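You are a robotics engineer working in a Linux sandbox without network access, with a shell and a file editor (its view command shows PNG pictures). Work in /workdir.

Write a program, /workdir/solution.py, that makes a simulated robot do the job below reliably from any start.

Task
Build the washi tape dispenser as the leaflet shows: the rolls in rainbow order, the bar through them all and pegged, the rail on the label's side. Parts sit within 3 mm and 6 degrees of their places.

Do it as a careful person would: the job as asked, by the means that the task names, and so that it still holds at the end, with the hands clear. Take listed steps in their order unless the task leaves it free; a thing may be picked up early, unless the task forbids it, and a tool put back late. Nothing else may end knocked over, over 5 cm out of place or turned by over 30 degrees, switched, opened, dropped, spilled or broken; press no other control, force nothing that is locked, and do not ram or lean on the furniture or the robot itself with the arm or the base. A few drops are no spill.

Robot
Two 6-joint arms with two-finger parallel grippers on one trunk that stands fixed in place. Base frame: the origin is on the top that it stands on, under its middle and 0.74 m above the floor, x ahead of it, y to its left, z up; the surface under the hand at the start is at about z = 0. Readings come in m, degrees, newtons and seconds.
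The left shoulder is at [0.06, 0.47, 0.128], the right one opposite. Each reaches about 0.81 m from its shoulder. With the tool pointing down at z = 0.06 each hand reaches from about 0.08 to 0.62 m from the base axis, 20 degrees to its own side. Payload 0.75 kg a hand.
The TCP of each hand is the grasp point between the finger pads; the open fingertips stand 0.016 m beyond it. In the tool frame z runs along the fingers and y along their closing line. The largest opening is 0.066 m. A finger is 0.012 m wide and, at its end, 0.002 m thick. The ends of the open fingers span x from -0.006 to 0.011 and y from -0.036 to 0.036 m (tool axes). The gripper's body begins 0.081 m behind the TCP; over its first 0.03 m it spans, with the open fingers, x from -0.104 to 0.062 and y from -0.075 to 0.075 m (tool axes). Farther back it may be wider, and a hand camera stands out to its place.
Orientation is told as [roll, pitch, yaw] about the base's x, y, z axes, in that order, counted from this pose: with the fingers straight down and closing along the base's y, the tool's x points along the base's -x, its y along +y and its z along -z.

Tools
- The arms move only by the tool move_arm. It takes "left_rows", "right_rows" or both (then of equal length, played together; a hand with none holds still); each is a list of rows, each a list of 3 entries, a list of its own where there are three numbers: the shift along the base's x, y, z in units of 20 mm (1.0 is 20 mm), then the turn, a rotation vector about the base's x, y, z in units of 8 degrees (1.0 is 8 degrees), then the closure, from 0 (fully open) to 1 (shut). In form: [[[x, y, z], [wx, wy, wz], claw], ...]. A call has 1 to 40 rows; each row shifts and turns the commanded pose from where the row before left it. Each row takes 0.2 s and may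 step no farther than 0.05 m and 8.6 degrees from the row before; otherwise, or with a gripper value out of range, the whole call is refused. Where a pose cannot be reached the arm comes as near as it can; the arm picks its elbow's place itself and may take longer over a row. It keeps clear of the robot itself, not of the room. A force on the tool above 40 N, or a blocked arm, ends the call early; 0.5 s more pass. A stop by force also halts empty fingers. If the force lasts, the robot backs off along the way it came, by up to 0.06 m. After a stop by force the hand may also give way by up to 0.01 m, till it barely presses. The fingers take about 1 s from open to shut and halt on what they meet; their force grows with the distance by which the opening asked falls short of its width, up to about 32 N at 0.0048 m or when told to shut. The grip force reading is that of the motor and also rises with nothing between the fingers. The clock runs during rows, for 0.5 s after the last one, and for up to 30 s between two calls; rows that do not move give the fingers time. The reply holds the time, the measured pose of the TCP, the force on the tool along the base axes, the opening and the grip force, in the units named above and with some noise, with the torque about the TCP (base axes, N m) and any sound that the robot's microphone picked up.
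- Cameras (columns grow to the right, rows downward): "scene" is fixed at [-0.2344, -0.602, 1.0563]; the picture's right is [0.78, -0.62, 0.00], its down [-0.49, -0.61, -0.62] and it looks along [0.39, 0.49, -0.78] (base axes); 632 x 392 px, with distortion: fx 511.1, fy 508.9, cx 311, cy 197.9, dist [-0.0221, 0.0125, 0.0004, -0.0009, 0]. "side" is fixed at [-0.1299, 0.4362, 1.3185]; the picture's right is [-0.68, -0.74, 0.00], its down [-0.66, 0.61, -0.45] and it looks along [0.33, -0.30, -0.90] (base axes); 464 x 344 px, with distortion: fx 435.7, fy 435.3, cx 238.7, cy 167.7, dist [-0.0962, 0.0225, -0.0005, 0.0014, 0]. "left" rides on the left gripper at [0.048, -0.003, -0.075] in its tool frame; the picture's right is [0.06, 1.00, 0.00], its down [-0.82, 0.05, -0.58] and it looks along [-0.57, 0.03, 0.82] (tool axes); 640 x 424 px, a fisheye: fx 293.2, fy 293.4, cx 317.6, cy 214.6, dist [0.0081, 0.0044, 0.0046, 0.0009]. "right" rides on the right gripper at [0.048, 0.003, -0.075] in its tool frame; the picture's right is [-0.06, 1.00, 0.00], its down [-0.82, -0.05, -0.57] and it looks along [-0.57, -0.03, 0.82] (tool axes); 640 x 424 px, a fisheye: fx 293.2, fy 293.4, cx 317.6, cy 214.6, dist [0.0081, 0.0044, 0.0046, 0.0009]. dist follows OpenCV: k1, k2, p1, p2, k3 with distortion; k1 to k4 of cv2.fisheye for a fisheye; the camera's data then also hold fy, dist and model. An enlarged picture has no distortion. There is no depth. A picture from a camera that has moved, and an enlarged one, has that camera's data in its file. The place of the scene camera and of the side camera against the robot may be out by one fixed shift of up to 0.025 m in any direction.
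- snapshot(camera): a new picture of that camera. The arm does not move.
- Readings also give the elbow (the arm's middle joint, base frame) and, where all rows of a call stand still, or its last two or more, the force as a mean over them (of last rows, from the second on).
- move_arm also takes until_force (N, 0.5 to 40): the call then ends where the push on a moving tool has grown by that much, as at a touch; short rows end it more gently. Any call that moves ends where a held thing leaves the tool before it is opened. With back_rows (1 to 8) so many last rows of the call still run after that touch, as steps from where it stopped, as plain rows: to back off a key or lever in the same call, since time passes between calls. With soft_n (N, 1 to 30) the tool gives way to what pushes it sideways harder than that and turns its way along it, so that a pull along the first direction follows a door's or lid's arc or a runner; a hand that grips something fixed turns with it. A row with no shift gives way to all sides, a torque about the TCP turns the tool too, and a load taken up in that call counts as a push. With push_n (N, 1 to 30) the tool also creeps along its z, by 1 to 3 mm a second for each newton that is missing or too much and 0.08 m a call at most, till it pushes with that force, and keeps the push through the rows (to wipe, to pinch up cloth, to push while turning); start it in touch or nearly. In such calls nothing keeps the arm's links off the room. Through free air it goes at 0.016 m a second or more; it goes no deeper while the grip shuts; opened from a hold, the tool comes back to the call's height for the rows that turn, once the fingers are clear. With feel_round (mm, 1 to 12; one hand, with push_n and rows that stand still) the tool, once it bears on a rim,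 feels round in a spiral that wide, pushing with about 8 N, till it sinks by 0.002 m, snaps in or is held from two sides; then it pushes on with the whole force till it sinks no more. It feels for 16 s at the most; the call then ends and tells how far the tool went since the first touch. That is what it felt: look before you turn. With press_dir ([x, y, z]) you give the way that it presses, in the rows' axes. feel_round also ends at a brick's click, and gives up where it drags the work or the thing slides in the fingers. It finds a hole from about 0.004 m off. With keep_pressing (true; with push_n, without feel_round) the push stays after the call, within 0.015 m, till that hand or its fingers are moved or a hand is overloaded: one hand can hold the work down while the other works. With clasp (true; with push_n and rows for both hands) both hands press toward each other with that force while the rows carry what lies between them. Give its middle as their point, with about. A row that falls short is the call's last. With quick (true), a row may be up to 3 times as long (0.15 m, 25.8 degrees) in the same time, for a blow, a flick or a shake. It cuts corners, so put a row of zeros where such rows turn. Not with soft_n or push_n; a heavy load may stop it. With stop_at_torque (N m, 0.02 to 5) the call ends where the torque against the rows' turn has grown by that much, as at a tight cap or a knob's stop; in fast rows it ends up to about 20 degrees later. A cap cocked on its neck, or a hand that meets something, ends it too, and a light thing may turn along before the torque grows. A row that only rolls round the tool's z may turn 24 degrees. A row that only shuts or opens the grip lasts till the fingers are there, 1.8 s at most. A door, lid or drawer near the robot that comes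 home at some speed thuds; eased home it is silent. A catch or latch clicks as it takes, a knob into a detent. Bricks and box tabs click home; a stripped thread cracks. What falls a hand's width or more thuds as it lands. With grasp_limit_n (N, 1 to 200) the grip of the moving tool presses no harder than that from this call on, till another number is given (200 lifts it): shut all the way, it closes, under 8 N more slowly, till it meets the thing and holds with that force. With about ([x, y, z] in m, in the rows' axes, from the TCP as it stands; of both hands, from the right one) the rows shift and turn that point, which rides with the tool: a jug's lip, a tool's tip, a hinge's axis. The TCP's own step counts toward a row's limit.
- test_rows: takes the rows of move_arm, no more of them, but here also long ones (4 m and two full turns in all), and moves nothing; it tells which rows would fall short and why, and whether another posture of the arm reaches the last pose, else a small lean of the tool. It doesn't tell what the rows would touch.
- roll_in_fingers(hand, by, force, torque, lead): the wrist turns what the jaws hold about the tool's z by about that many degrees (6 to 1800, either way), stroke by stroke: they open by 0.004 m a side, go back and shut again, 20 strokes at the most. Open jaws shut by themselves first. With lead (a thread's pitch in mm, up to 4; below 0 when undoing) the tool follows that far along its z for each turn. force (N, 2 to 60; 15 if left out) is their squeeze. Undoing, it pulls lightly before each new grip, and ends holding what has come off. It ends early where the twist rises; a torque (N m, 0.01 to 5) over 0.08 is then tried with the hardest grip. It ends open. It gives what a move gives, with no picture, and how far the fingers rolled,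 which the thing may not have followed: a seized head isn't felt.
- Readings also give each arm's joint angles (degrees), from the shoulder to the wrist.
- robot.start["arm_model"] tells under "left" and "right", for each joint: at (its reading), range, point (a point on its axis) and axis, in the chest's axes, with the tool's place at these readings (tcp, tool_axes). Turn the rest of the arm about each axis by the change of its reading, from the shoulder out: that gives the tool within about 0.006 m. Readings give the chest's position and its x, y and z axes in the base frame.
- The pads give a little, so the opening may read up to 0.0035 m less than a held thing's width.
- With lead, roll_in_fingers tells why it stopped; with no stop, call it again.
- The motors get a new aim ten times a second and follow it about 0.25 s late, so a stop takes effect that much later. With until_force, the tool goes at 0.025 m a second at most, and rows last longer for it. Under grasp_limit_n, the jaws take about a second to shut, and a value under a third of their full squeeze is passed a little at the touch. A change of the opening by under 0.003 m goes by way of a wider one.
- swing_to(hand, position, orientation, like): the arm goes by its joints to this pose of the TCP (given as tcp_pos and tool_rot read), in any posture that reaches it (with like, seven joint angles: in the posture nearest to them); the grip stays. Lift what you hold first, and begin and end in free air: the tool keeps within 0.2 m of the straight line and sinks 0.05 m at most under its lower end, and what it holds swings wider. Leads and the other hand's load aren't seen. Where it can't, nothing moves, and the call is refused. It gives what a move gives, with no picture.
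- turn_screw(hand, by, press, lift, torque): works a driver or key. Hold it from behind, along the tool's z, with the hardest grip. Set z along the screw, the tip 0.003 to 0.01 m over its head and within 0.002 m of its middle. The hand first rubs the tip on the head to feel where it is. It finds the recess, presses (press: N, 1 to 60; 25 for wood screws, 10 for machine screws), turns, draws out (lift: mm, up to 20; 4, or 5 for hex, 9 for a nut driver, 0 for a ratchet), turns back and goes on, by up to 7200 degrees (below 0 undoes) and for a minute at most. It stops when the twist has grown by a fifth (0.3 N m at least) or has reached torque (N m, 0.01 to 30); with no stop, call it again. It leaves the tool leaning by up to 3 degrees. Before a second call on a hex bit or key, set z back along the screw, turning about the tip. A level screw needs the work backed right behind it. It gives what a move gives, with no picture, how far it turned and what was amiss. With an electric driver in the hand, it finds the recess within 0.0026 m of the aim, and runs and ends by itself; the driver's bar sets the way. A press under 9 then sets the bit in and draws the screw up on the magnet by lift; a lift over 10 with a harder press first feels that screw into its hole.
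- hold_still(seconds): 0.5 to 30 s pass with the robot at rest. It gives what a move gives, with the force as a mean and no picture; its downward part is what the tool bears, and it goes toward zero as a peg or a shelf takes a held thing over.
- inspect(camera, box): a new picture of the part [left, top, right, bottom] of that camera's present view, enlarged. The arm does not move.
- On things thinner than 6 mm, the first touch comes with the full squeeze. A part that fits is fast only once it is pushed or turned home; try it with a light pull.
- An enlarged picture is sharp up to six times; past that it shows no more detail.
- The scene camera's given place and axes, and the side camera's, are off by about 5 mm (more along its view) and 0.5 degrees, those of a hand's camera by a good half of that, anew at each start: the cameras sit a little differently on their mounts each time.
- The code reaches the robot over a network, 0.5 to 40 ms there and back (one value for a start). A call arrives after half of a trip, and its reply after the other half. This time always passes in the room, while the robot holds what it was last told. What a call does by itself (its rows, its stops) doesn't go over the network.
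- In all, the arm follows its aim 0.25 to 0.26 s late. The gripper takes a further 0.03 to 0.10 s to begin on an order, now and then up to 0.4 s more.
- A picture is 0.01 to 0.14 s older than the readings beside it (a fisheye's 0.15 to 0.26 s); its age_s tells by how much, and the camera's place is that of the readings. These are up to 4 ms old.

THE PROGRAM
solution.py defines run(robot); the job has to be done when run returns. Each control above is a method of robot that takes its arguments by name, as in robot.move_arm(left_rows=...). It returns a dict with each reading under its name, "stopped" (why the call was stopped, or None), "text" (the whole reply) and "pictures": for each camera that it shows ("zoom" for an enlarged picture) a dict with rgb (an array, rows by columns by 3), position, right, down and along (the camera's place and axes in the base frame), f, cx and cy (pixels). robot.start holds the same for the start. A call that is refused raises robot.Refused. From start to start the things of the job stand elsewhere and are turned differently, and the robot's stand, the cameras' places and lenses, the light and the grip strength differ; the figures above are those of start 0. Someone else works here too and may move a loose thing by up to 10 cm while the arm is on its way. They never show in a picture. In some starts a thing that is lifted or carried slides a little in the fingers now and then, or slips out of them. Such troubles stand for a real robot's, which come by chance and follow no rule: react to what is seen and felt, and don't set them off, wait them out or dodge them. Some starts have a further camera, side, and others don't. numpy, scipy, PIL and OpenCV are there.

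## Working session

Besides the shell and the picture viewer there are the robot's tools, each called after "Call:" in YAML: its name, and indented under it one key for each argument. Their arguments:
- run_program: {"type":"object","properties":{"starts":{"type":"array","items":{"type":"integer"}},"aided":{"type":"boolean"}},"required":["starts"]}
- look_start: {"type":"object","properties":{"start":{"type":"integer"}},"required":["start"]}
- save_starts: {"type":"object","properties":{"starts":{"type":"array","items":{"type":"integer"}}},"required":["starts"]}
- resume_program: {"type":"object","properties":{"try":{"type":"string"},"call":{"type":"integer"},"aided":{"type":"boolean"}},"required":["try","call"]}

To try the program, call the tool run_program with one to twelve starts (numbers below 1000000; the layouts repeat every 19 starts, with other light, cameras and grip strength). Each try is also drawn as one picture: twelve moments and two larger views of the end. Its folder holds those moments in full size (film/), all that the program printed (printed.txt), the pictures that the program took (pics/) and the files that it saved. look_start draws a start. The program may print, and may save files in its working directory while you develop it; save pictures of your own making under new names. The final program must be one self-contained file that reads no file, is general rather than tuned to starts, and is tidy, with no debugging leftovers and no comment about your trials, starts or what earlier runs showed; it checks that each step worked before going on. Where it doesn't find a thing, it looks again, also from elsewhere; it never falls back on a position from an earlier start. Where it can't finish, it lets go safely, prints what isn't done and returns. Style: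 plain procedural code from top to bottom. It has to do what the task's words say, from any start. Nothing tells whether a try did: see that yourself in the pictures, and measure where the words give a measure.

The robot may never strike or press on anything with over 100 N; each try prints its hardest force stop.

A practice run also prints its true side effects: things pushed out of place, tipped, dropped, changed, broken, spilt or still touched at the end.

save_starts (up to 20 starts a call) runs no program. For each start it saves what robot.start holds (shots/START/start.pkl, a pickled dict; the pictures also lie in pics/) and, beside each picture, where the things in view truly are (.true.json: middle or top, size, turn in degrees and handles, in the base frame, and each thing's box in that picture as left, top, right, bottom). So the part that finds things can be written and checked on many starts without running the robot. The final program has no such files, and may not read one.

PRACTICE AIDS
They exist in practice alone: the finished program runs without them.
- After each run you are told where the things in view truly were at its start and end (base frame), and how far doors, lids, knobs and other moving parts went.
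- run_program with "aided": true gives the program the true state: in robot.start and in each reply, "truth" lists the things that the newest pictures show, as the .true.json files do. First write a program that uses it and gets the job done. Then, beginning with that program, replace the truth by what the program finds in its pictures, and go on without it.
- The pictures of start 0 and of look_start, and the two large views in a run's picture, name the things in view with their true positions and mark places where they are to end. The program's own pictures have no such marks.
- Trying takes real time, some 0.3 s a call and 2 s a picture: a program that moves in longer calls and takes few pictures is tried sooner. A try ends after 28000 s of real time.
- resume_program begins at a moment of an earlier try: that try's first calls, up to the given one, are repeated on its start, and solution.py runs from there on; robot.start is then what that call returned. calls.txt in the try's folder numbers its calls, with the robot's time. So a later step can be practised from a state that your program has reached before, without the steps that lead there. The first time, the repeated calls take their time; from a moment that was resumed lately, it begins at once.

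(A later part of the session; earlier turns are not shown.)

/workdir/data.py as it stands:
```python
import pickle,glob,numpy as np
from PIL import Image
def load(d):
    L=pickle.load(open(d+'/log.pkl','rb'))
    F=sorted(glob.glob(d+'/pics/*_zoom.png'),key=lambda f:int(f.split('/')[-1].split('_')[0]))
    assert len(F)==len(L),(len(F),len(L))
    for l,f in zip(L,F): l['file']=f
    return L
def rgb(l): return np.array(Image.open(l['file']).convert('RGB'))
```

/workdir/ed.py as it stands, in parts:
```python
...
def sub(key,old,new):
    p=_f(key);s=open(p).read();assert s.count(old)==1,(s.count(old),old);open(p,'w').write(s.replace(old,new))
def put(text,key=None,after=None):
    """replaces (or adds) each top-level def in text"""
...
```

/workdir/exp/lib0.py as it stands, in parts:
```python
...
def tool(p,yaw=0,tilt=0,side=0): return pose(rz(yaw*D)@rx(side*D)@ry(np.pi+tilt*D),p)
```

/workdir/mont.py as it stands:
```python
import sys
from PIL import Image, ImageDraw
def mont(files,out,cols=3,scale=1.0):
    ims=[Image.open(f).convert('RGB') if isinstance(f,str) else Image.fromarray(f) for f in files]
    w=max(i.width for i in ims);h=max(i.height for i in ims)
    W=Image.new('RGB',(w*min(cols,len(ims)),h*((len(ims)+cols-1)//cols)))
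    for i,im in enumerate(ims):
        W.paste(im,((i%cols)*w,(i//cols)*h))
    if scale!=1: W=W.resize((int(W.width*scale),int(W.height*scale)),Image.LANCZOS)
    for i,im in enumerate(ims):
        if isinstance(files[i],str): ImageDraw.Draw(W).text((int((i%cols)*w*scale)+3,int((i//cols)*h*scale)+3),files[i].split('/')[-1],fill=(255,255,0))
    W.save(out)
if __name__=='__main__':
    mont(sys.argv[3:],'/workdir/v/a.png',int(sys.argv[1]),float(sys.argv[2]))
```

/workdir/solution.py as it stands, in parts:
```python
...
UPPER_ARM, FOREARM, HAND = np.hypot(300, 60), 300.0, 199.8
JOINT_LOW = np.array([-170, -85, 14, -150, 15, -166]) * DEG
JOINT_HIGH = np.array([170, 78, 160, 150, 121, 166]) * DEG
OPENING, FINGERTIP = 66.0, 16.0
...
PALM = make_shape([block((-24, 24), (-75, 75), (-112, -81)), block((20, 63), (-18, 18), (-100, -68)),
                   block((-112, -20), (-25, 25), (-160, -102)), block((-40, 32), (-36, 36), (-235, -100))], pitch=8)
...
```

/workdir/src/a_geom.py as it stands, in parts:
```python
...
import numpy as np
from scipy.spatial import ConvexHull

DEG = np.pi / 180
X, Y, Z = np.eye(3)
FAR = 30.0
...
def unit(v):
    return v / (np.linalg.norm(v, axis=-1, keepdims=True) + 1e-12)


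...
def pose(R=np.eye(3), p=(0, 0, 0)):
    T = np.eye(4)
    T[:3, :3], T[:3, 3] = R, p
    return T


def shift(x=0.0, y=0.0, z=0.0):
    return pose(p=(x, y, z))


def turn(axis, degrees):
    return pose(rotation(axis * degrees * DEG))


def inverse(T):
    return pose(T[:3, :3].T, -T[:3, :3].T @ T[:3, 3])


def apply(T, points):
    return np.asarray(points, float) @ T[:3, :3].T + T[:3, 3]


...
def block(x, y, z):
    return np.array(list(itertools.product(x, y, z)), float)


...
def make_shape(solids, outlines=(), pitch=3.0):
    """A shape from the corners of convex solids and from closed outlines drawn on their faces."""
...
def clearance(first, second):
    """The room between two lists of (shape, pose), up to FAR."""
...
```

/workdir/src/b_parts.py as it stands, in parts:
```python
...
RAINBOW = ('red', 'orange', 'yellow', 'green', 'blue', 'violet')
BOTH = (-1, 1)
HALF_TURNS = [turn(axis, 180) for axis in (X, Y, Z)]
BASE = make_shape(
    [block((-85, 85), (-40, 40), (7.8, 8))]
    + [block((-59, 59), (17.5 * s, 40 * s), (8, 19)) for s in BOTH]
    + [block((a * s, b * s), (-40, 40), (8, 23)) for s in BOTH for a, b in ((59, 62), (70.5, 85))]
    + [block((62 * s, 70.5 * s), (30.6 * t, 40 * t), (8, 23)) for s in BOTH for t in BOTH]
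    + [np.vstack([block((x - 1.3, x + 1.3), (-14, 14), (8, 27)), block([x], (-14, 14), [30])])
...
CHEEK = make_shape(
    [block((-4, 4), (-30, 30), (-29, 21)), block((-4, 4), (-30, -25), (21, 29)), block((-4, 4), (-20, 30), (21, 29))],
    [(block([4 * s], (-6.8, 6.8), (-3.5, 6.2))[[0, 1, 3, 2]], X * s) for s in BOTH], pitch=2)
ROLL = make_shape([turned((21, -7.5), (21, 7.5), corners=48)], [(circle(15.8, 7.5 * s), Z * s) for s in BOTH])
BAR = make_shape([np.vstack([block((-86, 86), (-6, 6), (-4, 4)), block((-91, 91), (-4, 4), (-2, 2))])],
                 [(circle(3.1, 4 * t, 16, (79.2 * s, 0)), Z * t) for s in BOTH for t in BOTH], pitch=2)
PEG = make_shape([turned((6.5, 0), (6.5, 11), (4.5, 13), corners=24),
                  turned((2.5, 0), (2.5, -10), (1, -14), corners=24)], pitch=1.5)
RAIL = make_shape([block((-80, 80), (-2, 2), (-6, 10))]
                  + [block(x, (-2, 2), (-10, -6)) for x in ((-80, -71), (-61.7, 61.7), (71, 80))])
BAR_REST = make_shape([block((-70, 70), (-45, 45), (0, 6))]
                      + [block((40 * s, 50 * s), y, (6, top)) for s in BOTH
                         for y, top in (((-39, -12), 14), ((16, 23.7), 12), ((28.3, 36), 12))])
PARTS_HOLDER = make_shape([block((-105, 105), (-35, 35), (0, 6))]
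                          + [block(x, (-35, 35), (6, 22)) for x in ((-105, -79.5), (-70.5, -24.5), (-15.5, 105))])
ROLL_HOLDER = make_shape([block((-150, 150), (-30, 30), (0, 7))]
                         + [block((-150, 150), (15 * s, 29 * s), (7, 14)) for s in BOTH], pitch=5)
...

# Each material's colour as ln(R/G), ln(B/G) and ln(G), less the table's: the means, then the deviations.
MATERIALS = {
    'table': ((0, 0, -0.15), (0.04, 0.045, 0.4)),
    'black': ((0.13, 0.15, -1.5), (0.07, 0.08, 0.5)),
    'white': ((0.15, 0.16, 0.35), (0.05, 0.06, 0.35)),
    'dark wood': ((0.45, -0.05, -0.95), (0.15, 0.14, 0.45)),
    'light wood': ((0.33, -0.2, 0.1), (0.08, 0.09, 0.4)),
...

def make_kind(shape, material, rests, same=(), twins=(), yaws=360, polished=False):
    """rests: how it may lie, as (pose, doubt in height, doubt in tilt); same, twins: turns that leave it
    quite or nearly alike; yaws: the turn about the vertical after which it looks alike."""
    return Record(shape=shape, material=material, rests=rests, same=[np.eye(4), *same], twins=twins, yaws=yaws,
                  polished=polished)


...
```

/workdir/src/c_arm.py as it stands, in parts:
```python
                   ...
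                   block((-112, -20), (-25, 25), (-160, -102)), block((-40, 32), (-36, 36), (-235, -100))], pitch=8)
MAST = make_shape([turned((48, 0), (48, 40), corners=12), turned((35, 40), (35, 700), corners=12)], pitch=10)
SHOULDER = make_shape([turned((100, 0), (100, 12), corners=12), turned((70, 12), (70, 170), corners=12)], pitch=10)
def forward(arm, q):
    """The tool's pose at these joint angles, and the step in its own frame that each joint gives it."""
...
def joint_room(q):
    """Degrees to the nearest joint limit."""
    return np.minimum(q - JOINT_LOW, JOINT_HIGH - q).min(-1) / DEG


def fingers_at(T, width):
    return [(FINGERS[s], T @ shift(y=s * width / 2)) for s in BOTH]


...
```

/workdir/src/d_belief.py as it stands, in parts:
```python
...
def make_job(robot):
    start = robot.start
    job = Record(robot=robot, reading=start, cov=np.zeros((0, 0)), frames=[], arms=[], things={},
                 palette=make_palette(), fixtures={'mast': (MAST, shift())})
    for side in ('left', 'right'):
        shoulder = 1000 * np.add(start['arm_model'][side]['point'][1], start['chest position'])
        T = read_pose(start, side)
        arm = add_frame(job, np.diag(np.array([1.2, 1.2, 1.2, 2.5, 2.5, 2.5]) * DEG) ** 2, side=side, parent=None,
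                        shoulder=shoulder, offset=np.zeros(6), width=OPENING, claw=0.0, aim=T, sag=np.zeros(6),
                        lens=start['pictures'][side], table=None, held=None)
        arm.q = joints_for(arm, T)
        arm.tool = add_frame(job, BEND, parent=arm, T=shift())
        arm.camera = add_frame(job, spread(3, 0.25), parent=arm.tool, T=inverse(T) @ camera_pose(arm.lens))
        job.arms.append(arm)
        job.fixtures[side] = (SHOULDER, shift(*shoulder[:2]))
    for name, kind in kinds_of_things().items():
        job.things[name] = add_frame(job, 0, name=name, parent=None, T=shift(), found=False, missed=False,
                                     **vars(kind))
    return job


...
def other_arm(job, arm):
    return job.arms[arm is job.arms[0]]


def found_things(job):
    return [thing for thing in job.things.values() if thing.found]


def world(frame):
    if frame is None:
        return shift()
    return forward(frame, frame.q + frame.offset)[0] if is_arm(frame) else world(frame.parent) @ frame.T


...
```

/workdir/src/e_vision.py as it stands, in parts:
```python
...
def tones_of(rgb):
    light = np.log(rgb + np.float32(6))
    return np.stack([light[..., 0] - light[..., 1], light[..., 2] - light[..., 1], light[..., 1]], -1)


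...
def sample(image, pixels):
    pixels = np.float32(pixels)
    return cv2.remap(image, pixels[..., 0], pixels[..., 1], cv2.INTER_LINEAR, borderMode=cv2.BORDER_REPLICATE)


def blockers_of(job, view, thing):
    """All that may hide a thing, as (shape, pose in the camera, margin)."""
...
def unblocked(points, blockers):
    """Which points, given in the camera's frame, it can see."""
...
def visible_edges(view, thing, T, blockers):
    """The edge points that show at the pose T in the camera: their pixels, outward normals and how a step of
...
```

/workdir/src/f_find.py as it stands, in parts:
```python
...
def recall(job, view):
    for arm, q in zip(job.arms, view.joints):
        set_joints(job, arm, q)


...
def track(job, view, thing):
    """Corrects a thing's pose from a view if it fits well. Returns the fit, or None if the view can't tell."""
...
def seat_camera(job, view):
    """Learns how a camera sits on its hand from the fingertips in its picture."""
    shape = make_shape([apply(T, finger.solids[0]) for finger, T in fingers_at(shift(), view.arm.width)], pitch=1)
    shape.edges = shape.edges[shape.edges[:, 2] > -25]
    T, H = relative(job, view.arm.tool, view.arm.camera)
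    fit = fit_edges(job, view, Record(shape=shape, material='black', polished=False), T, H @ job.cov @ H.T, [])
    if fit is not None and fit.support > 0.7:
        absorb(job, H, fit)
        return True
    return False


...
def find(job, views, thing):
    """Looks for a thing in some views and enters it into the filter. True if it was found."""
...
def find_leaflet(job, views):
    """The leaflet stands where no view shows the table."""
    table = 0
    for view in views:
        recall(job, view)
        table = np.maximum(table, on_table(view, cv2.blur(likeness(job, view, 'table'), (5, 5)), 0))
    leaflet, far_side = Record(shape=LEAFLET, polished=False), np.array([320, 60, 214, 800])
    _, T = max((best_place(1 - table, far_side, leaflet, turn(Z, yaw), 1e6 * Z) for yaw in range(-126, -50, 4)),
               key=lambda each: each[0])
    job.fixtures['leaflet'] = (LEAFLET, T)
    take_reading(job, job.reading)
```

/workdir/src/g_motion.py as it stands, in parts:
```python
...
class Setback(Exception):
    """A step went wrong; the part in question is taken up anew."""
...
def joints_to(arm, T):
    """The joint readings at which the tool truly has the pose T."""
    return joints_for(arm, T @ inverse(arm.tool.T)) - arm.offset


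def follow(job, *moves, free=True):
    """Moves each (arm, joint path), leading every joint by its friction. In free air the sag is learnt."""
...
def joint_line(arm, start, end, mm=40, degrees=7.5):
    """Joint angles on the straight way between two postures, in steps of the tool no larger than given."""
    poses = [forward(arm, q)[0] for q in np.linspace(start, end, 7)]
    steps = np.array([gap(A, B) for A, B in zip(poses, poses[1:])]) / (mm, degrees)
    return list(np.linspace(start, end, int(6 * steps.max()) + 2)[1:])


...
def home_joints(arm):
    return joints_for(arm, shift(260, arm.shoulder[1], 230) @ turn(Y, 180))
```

View /workdir/v/a.png

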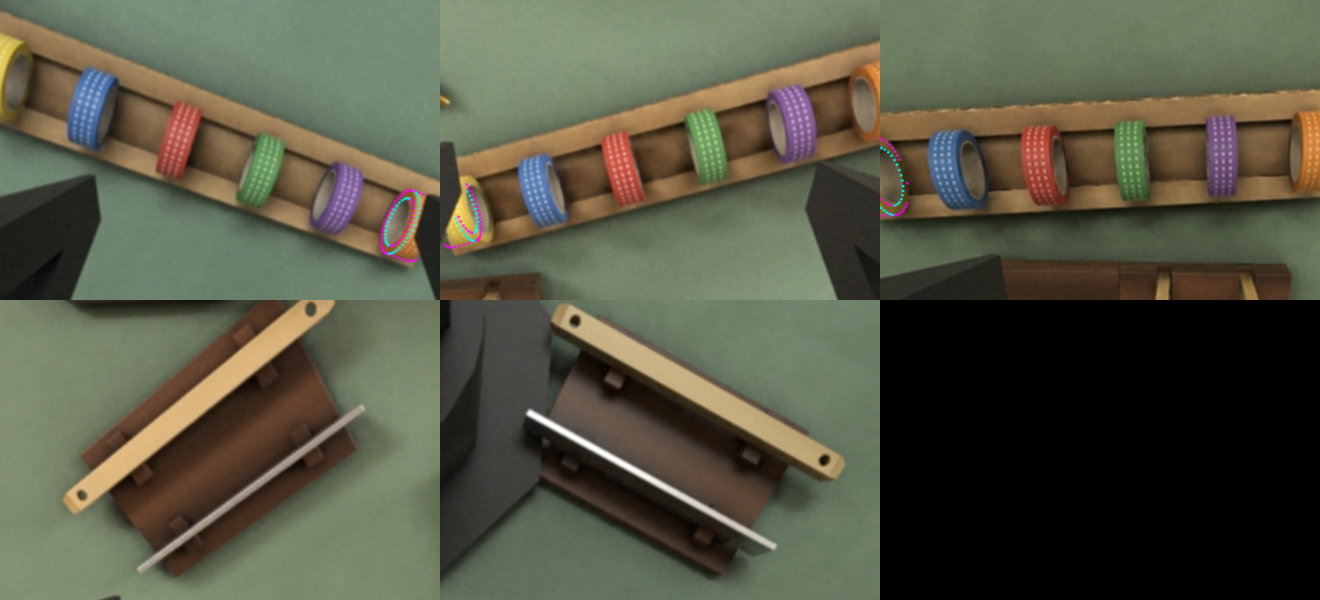

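```bash
cd /workdir && rm -f v/a.png && cat > /tmp/t.py <<'E'
import sys;sys.path.insert(0,'/workdir')
from dev import *
ims=[];D={}
for n in (19,23,27,28,31,34,35,36):
    job,S=pickle.load(open(f'runs/013_start{n}/sur.pkl','rb'))
    for th in job.things.values():
        if not th.found and th.name!='rail': find(job,S,th)
    for v in S:
        recall(job,v);t=tones_of(cv2.GaussianBlur(v.rgb,(0,0),.8))-v.arm.table
        for th in found_things(job):
            f=track(job,v,th)
            if f is None or f.support<.5: continue
            e=visible_edges(v,th,f.T,blockers_of(job,v,th))
            if e.outline.any(): D.setdefault(th.material,[]).append(sample(np.float32(t),(e.pixels-3*e.normals)[e.outline][None])[0])
    if n in(23,34,31): ims+=[np.uint8(S[k].rgb[:420]) for k in (14,15)]
for m,t in D.items():
    t=np.vstack(t);p=np.percentile(t,[5,50,95],0);print(m,len(t),p[1],((p[2]+p[0])/2),(p[2]-p[0])/3.3,MATERIALS[m])
mont(ims,'v/a.png',2,.7)
E
python3 /tmp/t.py
```

```text
dark wood 28589 [ 0.44 -0.11 -0.89] [ 0.41 -0.11 -1.  ] [0.07 0.07 0.3 ] ((0.45, -0.05, -0.95), (0.15, 0.14, 0.45))
brass 3805 [ 0.31 -0.52 -0.29] [ 0.29 -0.48 -0.2 ] [0.07 0.16 0.29] ((0.41, -0.7, -0.1), (0.12, 0.35, 0.5))
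light wood 16963 [ 0.31 -0.17  0.05] [ 0.32 -0.18 -0.08] [0.03 0.05 0.28] ((0.33, -0.2, 0.1), (0.08, 0.09, 0.4))
red 1377 [ 0.86  0.   -0.61] [ 0.78  0.01 -0.69] [0.14 0.06 0.28] ((0.99, 0.02, -0.6), (0.18, 0.1, 0.5))
orange 1530 [ 0.58 -0.49 -0.23] [ 0.5  -0.37 -0.25] [0.09 0.17 0.25] ((0.64, -0.61, -0.1), (0.1, 0.2, 0.45))
green 1463 [-0.19 -0.29 -0.15] [-0.11 -0.26 -0.29] [0.11 0.08 0.31] ((-0.28, -0.34, 0), (0.12, 0.12, 0.45))
blue 1598 [-0.12  0.49 -0.38] [-0.    0.34 -0.42] [0.13 0.14 0.26] ((-0.26, 0.56, -0.2), (0.17, 0.14, 0.45))
violet 1602 [ 0.42  0.58 -0.54] [ 0.39  0.43 -0.65] [0.06 0.16 0.31] ((0.46, 0.64, -0.5), (0.1, 0.17, 0.45))
yellow 1588 [ 0.29 -0.58  0.04] [ 0.28 -0.43 -0.01] [0.04 0.19 0.27] ((0.31, -0.72, 0.2), (0.06, 0.2, 0.45))
white 2538 [0.18 0.11 0.12] [0.16 0.1  0.14] [0.04 0.03 0.19] ((0.15, 0.16, 0.35), (0.05, 0.06, 0.35))
```

View /workdir/v/a.png

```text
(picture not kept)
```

```bash
cd /workdir && python3 - <<'E'
from ed import *
s=open('src/b_parts.py').read()
a=s.index("    'white': ((");b=s.index("}\n\n\ndef make_kind")
s=s[:a]+"""    'white': ((0.17, 0.13, 0.3), (0.06, 0.06, 0.35)),
    'dark wood': ((0.44, -0.08, -0.98), (0.13, 0.12, 0.42)),
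    'light wood': ((0.32, -0.18, 0.05), (0.07, 0.08, 0.4)),
    'brass': ((0.37, -0.65, -0.15), (0.12, 0.3, 0.5)),
    'red': ((0.94, 0.01, -0.6), (0.18, 0.1, 0.45)),
    'orange': ((0.6, -0.54, -0.15), (0.11, 0.19, 0.42)),
    'yellow': ((0.3, -0.66, 0.13), (0.06, 0.2, 0.42)),
    'green': ((-0.23, -0.32, -0.08), (0.12, 0.11, 0.45)),
    'blue': ((-0.19, 0.52, -0.3), (0.17, 0.15, 0.45)),
    'violet': ((0.44, 0.6, -0.52), (0.1, 0.17, 0.45)),
"""+s[b:]
open('src/b_parts.py','w').write(s)
E
grep -n "MAP_CELL, MAP" src/f_find.py; python3 ed.py kinds_of_things find | head -60; cat exp/e7.py | head -60
```

```text
102:MAP_CELL, MAP_CORNER, MAP_SIZE = 1.5, np.array([-120.0, -690.0]), (534, 920)
109:    warp = K @ T[:3, [0, 1, 3]] * [MAP_CELL, MAP_CELL, 1]
def kinds_of_things():
    over = turn(Y, 90)
    spins = [turn(Z, a) for a in range(15, 360, 15)]
    kinds = {'base': make_kind(BASE, 'dark wood', [(shift(), 0.1, 0.1)], yaws=180)}
    kinds |= {colour + ' roll': make_kind(
        ROLL, colour, [(shift(z=27) @ over, 4, 2), (shift(z=14), 8, 3), (shift(z=27) @ turn(Y, 35), 8, 20),
                       (shift(z=27) @ turn(Y, -35), 8, 20)], same=spins, yaws=180) for colour in RAINBOW}
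    kinds['roll holder'] = make_kind(ROLL_HOLDER, 'light wood', [(shift(), 0.1, 0.1)], yaws=180)
    kinds['bar'] = make_kind(BAR, 'light wood', [(shift(z=18), 0.3, 0.3), (shift(z=4), 0.3, 0.3),
                                                 (shift(z=6) @ turn(X, 90), 0.3, 0.3)], same=HALF_TURNS, yaws=180)
    kinds['first cheek'] = kinds['second cheek'] = make_kind(
        CHEEK, 'light wood', [(shift(z=35), 1, 1), (shift(z=4) @ over, 1, 1)], yaws=180,
        twins=[turn(X, a) @ turn(Z, b) for a in (0, 90, 180, 270) for b in (0, 180)][1:])
    kinds['parts holder'] = make_kind(PARTS_HOLDER, 'dark wood', [(shift(), 0.1, 0.1)], twins=HALF_TURNS[2:], yaws=180)
    kinds['bar rest'] = make_kind(BAR_REST, 'dark wood', [(shift(), 0.1, 0.1)], twins=HALF_TURNS[2:], yaws=180)
    kinds['rail'] = make_kind(RAIL, 'white', [(shift(z=16), 0.3, 1), (shift(z=2) @ turn(X, 90), 1, 1)],
                              same=HALF_TURNS[2:], twins=HALF_TURNS[:1], yaws=180, polished=True)
    kinds['first peg'] = kinds['second peg'] = make_kind(
        PEG, 'brass', [(shift(z=6.5) @ over, 0.5, 3), (shift(z=14), 0.5, 3), (shift(z=13) @ turn(Y, 180), 0.5, 3)],
        same=spins)
    return kinds

def find(job, views, thing):
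    """Looks for a thing in some views and enters it into the filter. True if it was found."""
    tries = []
    for view in views:
        recall(job, view)
        tries += [guess for guess in guesses(job, view, thing) if guess.score > 0.35]
    before = best = saved_belief(job)
    most = thing.shape.radius
    for guess in sorted(tries, key=lambda guess: -guess.score)[:3 + 2 * len(thing.rests)]:
        evidence = assume(job, views, thing, guess) * (1 if guess.rest is thing.rests[0] else 0.9 - 0.003 * guess.rest[2])
        if evidence > most:
            most, best = evidence, saved_belief(job)
        restore_belief(job, before)
    restore_belief(job, best)
    thing.found, thing.missed = best is not before, False
    if thing.found:
        choose_twin(job, views, thing)
    take_reading(job, job.reading)
    return thing.found

def jac(h,q,tip):
    T=fk(h,q);J=np.zeros((6,6))
    for j in range(6):
        U=fk(h,q+np.eye(6)[j]*1e-5);J[:3,j]=((U-T)@tip)[:3]/1e-5;J[3:,j]=Rot.from_matrix(U[:3,:3]@T[:3,:3].T).as_rotvec()/1e-5
    return J
def run(robot):
    init(robot);log=[];rng=np.random.default_rng(0);tip=np.array([0,0,40,1.])
    for h in SIGN: G.cmd[h][:3,:3]=ry(np.pi)
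    d=np.array([.03,.55,.45,.15,.2,.05])*D
    sag={h:np.array([0,-.4,.4,0,-1,0])*D for h in SIGN}
    for k in range(16):
        if k%2==0:
            T={}
            for h in SIGN:
                while True:
                    T[h]=tool([rng.uniform(160,380),-SIGN[h]*rng.uniform(-30,250) if (h=='left')==(k%4==0) else -SIGN[h]*330,rng.uniform(110,130)],SIGN[h]*rng.uniform(-40,160),rng.uniform(-20,20),rng.uniform(-10,10))
                    if ik(h,T[h]) is not None and (T[h][:3,3]-T[h][:3,2]*200)[0]<380 and np.linalg.norm(T[h][:2,3]-SH[h][:2])>250 and (h=='left' or np.linalg.norm(T[h][:2,3]-T['left'][:2,3])>290): break
            go(tail=1,**T)
        for h in SIGN: T[h]=T[h].copy();T[h][:3,3]+=rng.uniform(-3,3,3)
        for it in range(7):
            P={};S={};C={}
            for h in SIGN:
                A=read_pose(G.r,h);q=ik(h,A);J=jac(h,q,tip)
                e=np.r_[((T[h]-A)@tip)[:3],Rot.from_matrix(T[h][:3,:3]@A[:3,:3].T).as_rotvec()]
                W=1/np.array([.3,.3,2,.7*D,.7*D,.5*D])
                best=None
                for m in range(64):
                    use=np.array([m>>j&1 for j in range(6)],bool);x=np.zeros(6)
                    if m: x[use]=np.linalg.lstsq((J*W[:,None])[:,use],e*W,rcond=None)[0]
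                    c=np.sum(((e-J@x)*W)**2)+use@[.3,1.5,2.5,1,.6,.5]
                    if best is None or c<best[0]: best=(c,x)
                x=best[1];S[h]=np.sign(x);C[h]=q+x+sag[h]+S[h]*d
                back=q+sag[h]+np.array([0,-.25,0,0,0,0])*D
                P[h]=[fk(h,back),fk(h,C[h])]
                log.append((k,it,h,e,x,q,sag[h].copy(),np.linalg.norm(A[:2,3]-SH[h][:2])))
            play(P)
            for h in SIGN: sag[h]=C[h]-S[h]*d-ik(h,read_pose(G.r,h))
    pickle.dump(log,open('log.pkl','wb'))
```

```bash
cd /workdir && python3 - <<'E'
from ed import *
sub('f',"(534, 920)","(534, 830)")
sub('f',"np.array([320, 60, 214, 800])","np.array([320, 60, 214, 700])")
put('''def make_kind(shape, material, rests, grips=(), same=(), twins=(), yaws=180, polished=False, home=None):
    """rests: how it may lie, as (pose, doubt in height, doubt in tilt); same, twins: turns that leave it quite
    or nearly alike; yaws: the turn about the vertical after which it looks alike; home: its holder."""
    return Record(shape=shape, material=material, rests=rests, grips=grips, same=[shift(), *same], twins=twins,
                  yaws=yaws, polished=polished, home=home)


def grips_round(axis, point, width, short, cost=0.0, spins=(0,)):
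    """Tool poses that close along an axis through a point, from all sides; the pads stay short of the point."""
    across = pose(np.c_[np.roll(axis, -1), axis, np.roll(axis, 1)], point)
    return [Record(T=turn(Z, spin) @ across @ turn(Y, side) @ turn(Z, flip) @ shift(z=-short) @ inverse(PADS),
                   width=width, cost=cost) for spin in spins for side in range(0, 360, 15) for flip in (0, 180)]


def kinds_of_things():
    over, flat, spins = turn(Y, 90), [(shift(), 0.1, 0.1)], range(0, 180, 15)
    all_round = [turn(Z, a) for a in range(0, 360, 15)]
    kinds = {'base': make_kind(BASE, 'dark wood', flat, grips_round(X, (0, 0, 19), 40.6, 0))}
    for colour in RAINBOW:
        kinds[colour + ' roll'] = make_kind(
            ROLL, colour, [(shift(z=28) @ over, 3, 2), (shift(z=14), 8, 3)]
            + [(shift(z=27) @ turn(Y, 35 * s), 8, 20) for s in BOTH],
            grips_round(Y, (0, 0, 0), 42, 0, 0, spins) + grips_round(Z, (0, 0, 0), 15, 19.5, 2),
            same=all_round[1:] + [T @ HALF_TURNS[0] for T in all_round], home='roll holder')
    kinds['roll holder'] = make_kind(ROLL_HOLDER, 'light wood', flat)
    kinds['bar'] = make_kind(
        BAR, 'light wood', [(T, 0.3, 0.3) for T in (shift(z=18), shift(z=4), shift(z=6) @ turn(X, 90))],
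        [grip for x in (-83, -30, 30, 83) for grip in grips_round(Y, (x, 0, 0), 12, 0)]
        + grips_round(Y, (0, 0, 0), 12, 3) + grips_round(Z, (0, 0, 0), 8, 2, 1), same=HALF_TURNS, home='bar rest')
    kinds['first cheek'] = kinds['second cheek'] = make_kind(
        CHEEK, 'light wood', [(shift(z=35), 1, 1), (shift(z=4) @ over, 1, 1)],
        grips_round(X, (0, 0, 0), 8, 18) + grips_round(Y, (0, 0, 0), 60, 3, 4) + grips_round(Z, (0, 0, 0), 58, 3, 3),
        twins=[turn(X, a) @ turn(Z, b) for a in (0, 90, 180, 270) for b in (0, 180)][1:], home='parts holder')
    kinds['parts holder'] = make_kind(PARTS_HOLDER, 'dark wood', flat, twins=HALF_TURNS[2:])
    kinds['bar rest'] = make_kind(BAR_REST, 'dark wood', flat, twins=HALF_TURNS[2:])
    kinds['rail'] = make_kind(
        RAIL, 'white', [(shift(z=16), 0.3, 1), (shift(z=2) @ turn(X, 90), 1, 1)],
        [grip for x in (-25, 25) for grip in grips_round(Y, (x, 0, 0), 4, 1) + grips_round(Z, (x, 0, 0), 20, 4.5, 3)],
        same=HALF_TURNS[2:], twins=HALF_TURNS[:1], polished=True, home='bar rest')
    kinds['first peg'] = kinds['second peg'] = make_kind(
        PEG, 'brass', [(T, 0.5, 3) for T in (shift(z=6.5) @ over, shift(z=14), shift(z=13) @ turn(Y, 180))],
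        grips_round(Y, (0, 0, 6.5), 13, 3.5, 0, spins) + grips_round(Y, (0, 0, -9), 5, 2.5, 1, spins),
        same=all_round[1:], yaws=360, home='parts holder')
    return kinds''')
sub('c','''MAST = make''','''FOREARM_TUBE = make_shape([block((-30, 30), (-30, 30), (-FOREARM, 0))], pitch=15)
MAST = make''')
put('''def hand_at(T, width):
    return fingers_at(T, width) + [(PALM, T)]


def opening_for(grip):
    return min(OPENING, grip.width + 13)''',after='fingers_at')
put('''def clearance(first, second, room=FAR):
    """The room between two lists of (shape, pose), up to a limit; below 0 if they meet."""
    for (a, A), (b, B) in itertools.product(first, second):
        if room > 0 and np.linalg.norm(apply(A, a.middle) - apply(B, b.middle)) < a.radius + b.radius + room:
            T = inverse(B) @ A
            room = distance_to(a, apply(inverse(T), b.points), distance_to(b, apply(T, a.points), room))
    return room


def distance_to(shape, points, limit):
    """A lower bound of the distance from a shape to the nearest of the points; below 0 inside."""
    points = points[np.all((points > shape.low - limit) & (points < shape.high + limit), 1)]
    if not len(points):
        return limit
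    return min(limit, *((eq[:, :3] @ points.T + eq[:, 3:]).max(0).min() for eq in shape.planes))


def lowest(bodies):
    return min((shape.points @ T[2, :3]).min() + T[2, 3] for shape, T in bodies)''')
sub('d',"lens=start['pictures'][side], table=None, held=None)","lens=start['pictures'][side], table=None, held=None, grip=None, number=len(job.arms))")
sub('d',"return job.arms[arm is job.arms[0]]","return job.arms[1 - arm.number]")
sub('b',"\n# Each material's","WALL = make_shape([block((690, 800), (-900, 900), (0, 900))], pitch=900)\n\n# Each material's")
E
cat > src/h_plan.py <<'E'


# ---------------------------------------------------------------- planning ways, views and grips

STANDOFF = 70.0


def obstacles(job, *but):
    things = [thing for thing in found_things(job) if not any(thing is each for each in but)]
    return [(thing.shape, world(thing)) for thing in things] + [*job.fixtures.values(), (WALL, shift())]


def body_of(arm, q):
    """The hand, the forearm and the load of an arm at these joint readings."""
    T = forward(arm, q + arm.offset)[0] @ arm.tool.T
    forearm = T @ shift(z=-HAND) @ turn(Z, -q[5] / DEG) @ turn(Y, -q[4] / DEG)
    return hand_at(T, arm.width) + [(FOREARM_TUBE, forearm)] + ([(arm.held.shape, T @ arm.held.T)] if arm.held else [])


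def room_for(bodies, others):
    return clearance(bodies, others, min(FAR, lowest(bodies)))


def detours(arm, start, end):
    """Lists of postures to go by, the shorter ones first."""
    up, home = np.array([0, -12, -4, 0, 0, 0]) * DEG, home_joints(arm)
    yield []
    for k in (1, 2):
        yield [(start + end) / 2 + k * up]
        yield [start + k * up, end + k * up]
    yield [start + up, home, end + up]
    for offsets in np.random.default_rng(0).normal(size=(60, 2, 6)) * [10, 12, 12, 15, 15, 25] * DEG:
        yield list(np.linspace(start, end, 7)[[1, 5]] + 1.5 * up + offsets)


def travel(job, arm, end):
    """Moves an arm to a posture through free air."""
    other = other_arm(job, arm)
    others = obstacles(job, arm.held, other.held) + body_of(other, other.q)
    ends = [(q, room_for(body_of(arm, q), others)) for q in (arm.q, end)]
    for detour in detours(arm, arm.q, end):
        corners = [arm.q, *(np.clip(q, JOINT_LOW, JOINT_HIGH) for q in detour), end]
        legs = list(zip(corners, corners[1:]))
        if all(room_for(body_of(arm, q), others) > min(22, *(room - 2 + 50 * np.abs(q - at).max() for at, room in ends))
               for a, b in legs for q in joint_line(arm, a, b, 20)):
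            return follow(job, (arm, [q for a, b in legs for q in joint_line(arm, a, b) + [b]][:-1]))
    raise Setback(f'the {arm.side} arm has no free way')


def posture_costs(q):
    room = joint_room(q)
    return np.where(room > 2, np.maximum(18 - room, 0) / 10, np.inf)


def cheapest(costs, count):
    """The indices of the lowest finite costs."""
    order = np.argsort(costs, axis=None, kind='stable')[:count]
    return [np.unravel_index(k, costs.shape) for k in order if np.isfinite(costs.flat[k])]


VIEWPOINTS = np.array([turn(Z, bearing) @ turn(Y, 90 + slope) @ shift(z=-distance) @ turn(Z, roll) @ turn(X, -22)
                       for distance in (150, 190, 240, 300, 380, 470) for bearing in range(0, 360, 20)
                       for slope in (25, 38, 52, 68) for roll in range(0, 360, 45)])


def viewpoint(job, arm, points, sides, busy=()):
    """A posture from which an arm's camera sees the points well, from near and from one of the wished sides,
    clear of the busy bodies. None if there is none."""
    other = other_arm(job, arm)
    others = obstacles(job, other.held) + (list(busy) or body_of(other, other.q))
    cameras, offsets = shift(*points.mean(0)) @ VIEWPOINTS, VIEWPOINTS[:, :3, 3]
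    q = joints_to(arm, cameras @ inverse(arm.camera.T))
    costs = (posture_costs(q) + np.linalg.norm(offsets, axis=1) / 110 + 0.2 * np.abs(q - arm.q).max(1)
             - 3 * (unit(offsets) @ unit(np.array(sides)).T).max(1))
    clear = (k for k in cheapest(costs, 500) if room_for(body_of(arm, q[k]), others) > 28)
    rated = [(costs[k] - 4 * unblocked(apply(inverse(cameras[k]), points),
                                       [(shape, inverse(cameras[k]) @ T, -0.5) for shape, T in others]).mean(), k)
             for k in itertools.islice(clear, 60)]
    return q[min(rated)[1]] if rated else None


def crowding(tool, grip, way, others):
    """The cost of how near a hand comes to other things at a grip, on its way there and with its load."""
    fingers = fingers_at(tool, opening_for(grip)) + fingers_at(tool, grip.width)
    if lowest(fingers) < 0.2 or lowest([(PALM, tool)]) < 10:
        return np.inf
    carried = [shift(*way * k) @ tool for k in np.linspace(0, 1, int(np.linalg.norm(way) / 45) + 2)[1:]]
    room = clearance(fingers + [finger for T in carried for finger in fingers_at(T, grip.width)], others, 8)
    if room > 1:
        room = clearance([(PALM, T) for T in [tool, tool @ shift(z=-STANDOFF), *carried]], others, room + 7) - 7
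    return (8 - room) ** 2 / 12 if room > 1 else np.inf


def hold_costs(job, thing, grips, poses, way):
    """For each arm, pose of a thing and grip, the cost of holding it there and carrying it along a way."""
    tools = np.array(poses)[:, None] @ np.array([grip.T for grip in grips])
    lean, costs = np.arccos(np.clip(-tools[..., 2, 2], -1, 1)) / DEG, []
    for arm in job.arms:
        q = joints_to(arm, np.array([tools, shift(*way) @ tools, tools @ shift(z=-STANDOFF)]))
        fit = (lean < 70) & (np.abs(tools[..., 2, 1]) < 0.6) & (np.abs(q - q[0]).max((0, -1)) < 60 * DEG)
        costs.append(np.where(fit, posture_costs(q).max(0), np.inf))
    costs = np.array(costs) + (lean / 40) ** 2 + 5 * np.abs(tools[..., 2, 1]) + [grip.cost for grip in grips]
    others, known = obstacles(job, thing), {}
    for k, n in np.argwhere(np.isfinite(costs).any(0)):
        key = (tools[k, n].round(2) + 0.0).tobytes()
        if key not in known:
            known[key] = crowding(tools[k, n], grips[n], way, others)
        costs[:, k, n] += known[key]
    return costs


def placing_costs(job, step, grips):
    """For each way in, arm, way round of the part and grip, the cost of putting a part in its place."""
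    part, seat = step.part, world(step.anchor) @ step.seat
    costs = []
    for way in step.ways:
        out = world(step.anchor)[:3, :3] @ way * step.stops[0]
        blocked = clearance([(part.shape, shift(*out) @ seat)], obstacles(job, part)) < 3
        costs.append(hold_costs(job, part, grips, seat @ np.array(part.same), out) + (np.inf if blocked else 0))
    return np.array(costs)


def handover_costs(given, taken):
    """A guess at how well each of some grips can hand a part over to each of others."""
    angle = np.arccos(np.clip(np.inner(*([grip.T[:3, 2] for grip in grips] for grips in (given, taken))), -1, 1)) / DEG
    pads = [[[apply(grip.T @ PADS, Y * s * grip.width / 2) for grip in grips] for s in BOTH] for grips in (given, taken)]
    apart = np.min([cdist(a, b) for a, b in itertools.product(*pads)], 0)
    return np.where((angle > 74) & (apart > 13), 4 + ((angle - 115) / 25) ** 2 + np.maximum(25 - apart, 0) / 4, np.inf)


MEETINGS = np.array([shift(x, y, z) @ turn(Y, back) @ turn(X, over) @ turn(Z, skew)
                     for x in (190, 260, 330) for y in (-70, 0, 70) for z in (120, 170, 230)
                     for back in (-25, 0, 25, 50, 75) for over in (-20, 0, 20) for skew in (-20, 0, 20)])


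def meeting(job, part, giver, given, taken):
    """The giver's joint readings at which the other hand can take a part from it. None if there are none."""
    if clearance(hand_at(given.T, opening_for(given)) + fingers_at(given.T, given.width),
                 hand_at(taken.T, opening_for(taken)) + fingers_at(taken.T, taken.width), 5) < 2.5:
        return None
    if clearance([(PALM, given.T)], [(PALM, taken.T)]) < 15:
        return None
    left, right = (grip.T[:3, 2] for grip in ((taken, given) if giver.number else (given, taken)))
    y, z = unit(right - left), -unit(left + right)
    poses = MEETINGS @ inverse(pose(np.c_[np.cross(y, z), y, z], (given.T[:3, 3] + taken.T[:3, 3]) / 2))
    q = np.array([joints_to(arm, poses @ grip.T @ shift(z=-back))
                  for arm, grip in ((giver, given), (other_arm(job, giver), taken)) for back in (0, STANDOFF)])
    others = obstacles(job, part)
    for k in cheapest(2 * posture_costs(q).max(0) + MEETINGS[:, 2, 3] / 100 + 0.3 * np.abs(q[..., 3]).max(0), 80):
        hands = [body for grip in (given, taken) for back in (0, STANDOFF)
                 for body in hand_at(poses[k] @ grip.T @ shift(z=-back), OPENING)]
        if room_for(hands + [(part.shape, poses[k])], others) > 28:
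            return q[0][k]
    return None


def grip_values(job, step):
    """For none, one and two handovers to come, each arm and each grip: the cost of getting the part placed."""
    values, pairs = [placing_costs(job, step, step.part.grips).min((0, 2))], handover_costs(*[step.part.grips] * 2)
    for _ in range(2):
        values.append((pairs + values[-1][::-1, None]).min(2) + [grip.cost for grip in step.part.grips])
    return np.array(values)


def next_handover(job, part, giver, given, values):
    """The best grip for the other hand, given the values still open, and the giver's posture for it, or None."""
    taker = other_arm(job, giver)
    for left, n in cheapest(handover_costs([given], part.grips) + values[:, taker.number], 30):
        q = meeting(job, part, giver, given, part.grips[n])
        if q is not None and (left == 0 or next_handover(job, part, taker, part.grips[n], values[:left])):
            return part.grips[n], q
    return None


def first_grip(job, part, values):
    """The arm and the grip to pick a part up with."""
    picks = hold_costs(job, part, part.grips, [world(part)], Z * LIFT)[:, 0]
    for left, a, n in cheapest(values + picks, 60):
        if left == 0 or next_handover(job, part, job.arms[a], part.grips[n], values[:left]):
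            return job.arms[a], part.grips[n]
    raise Setback(f'no grip leads from where the {part.name} lies to its place')
E
python3 - <<'E'
from ed import *
sub('a','from scipy.spatial import ConvexHull\n','from scipy.spatial import ConvexHull\nfrom scipy.spatial.distance import cdist\n')
sub('h','STANDOFF = 70.0','STANDOFF, LIFT = 70.0, 65.0')
E
```

```text
(no output)
```

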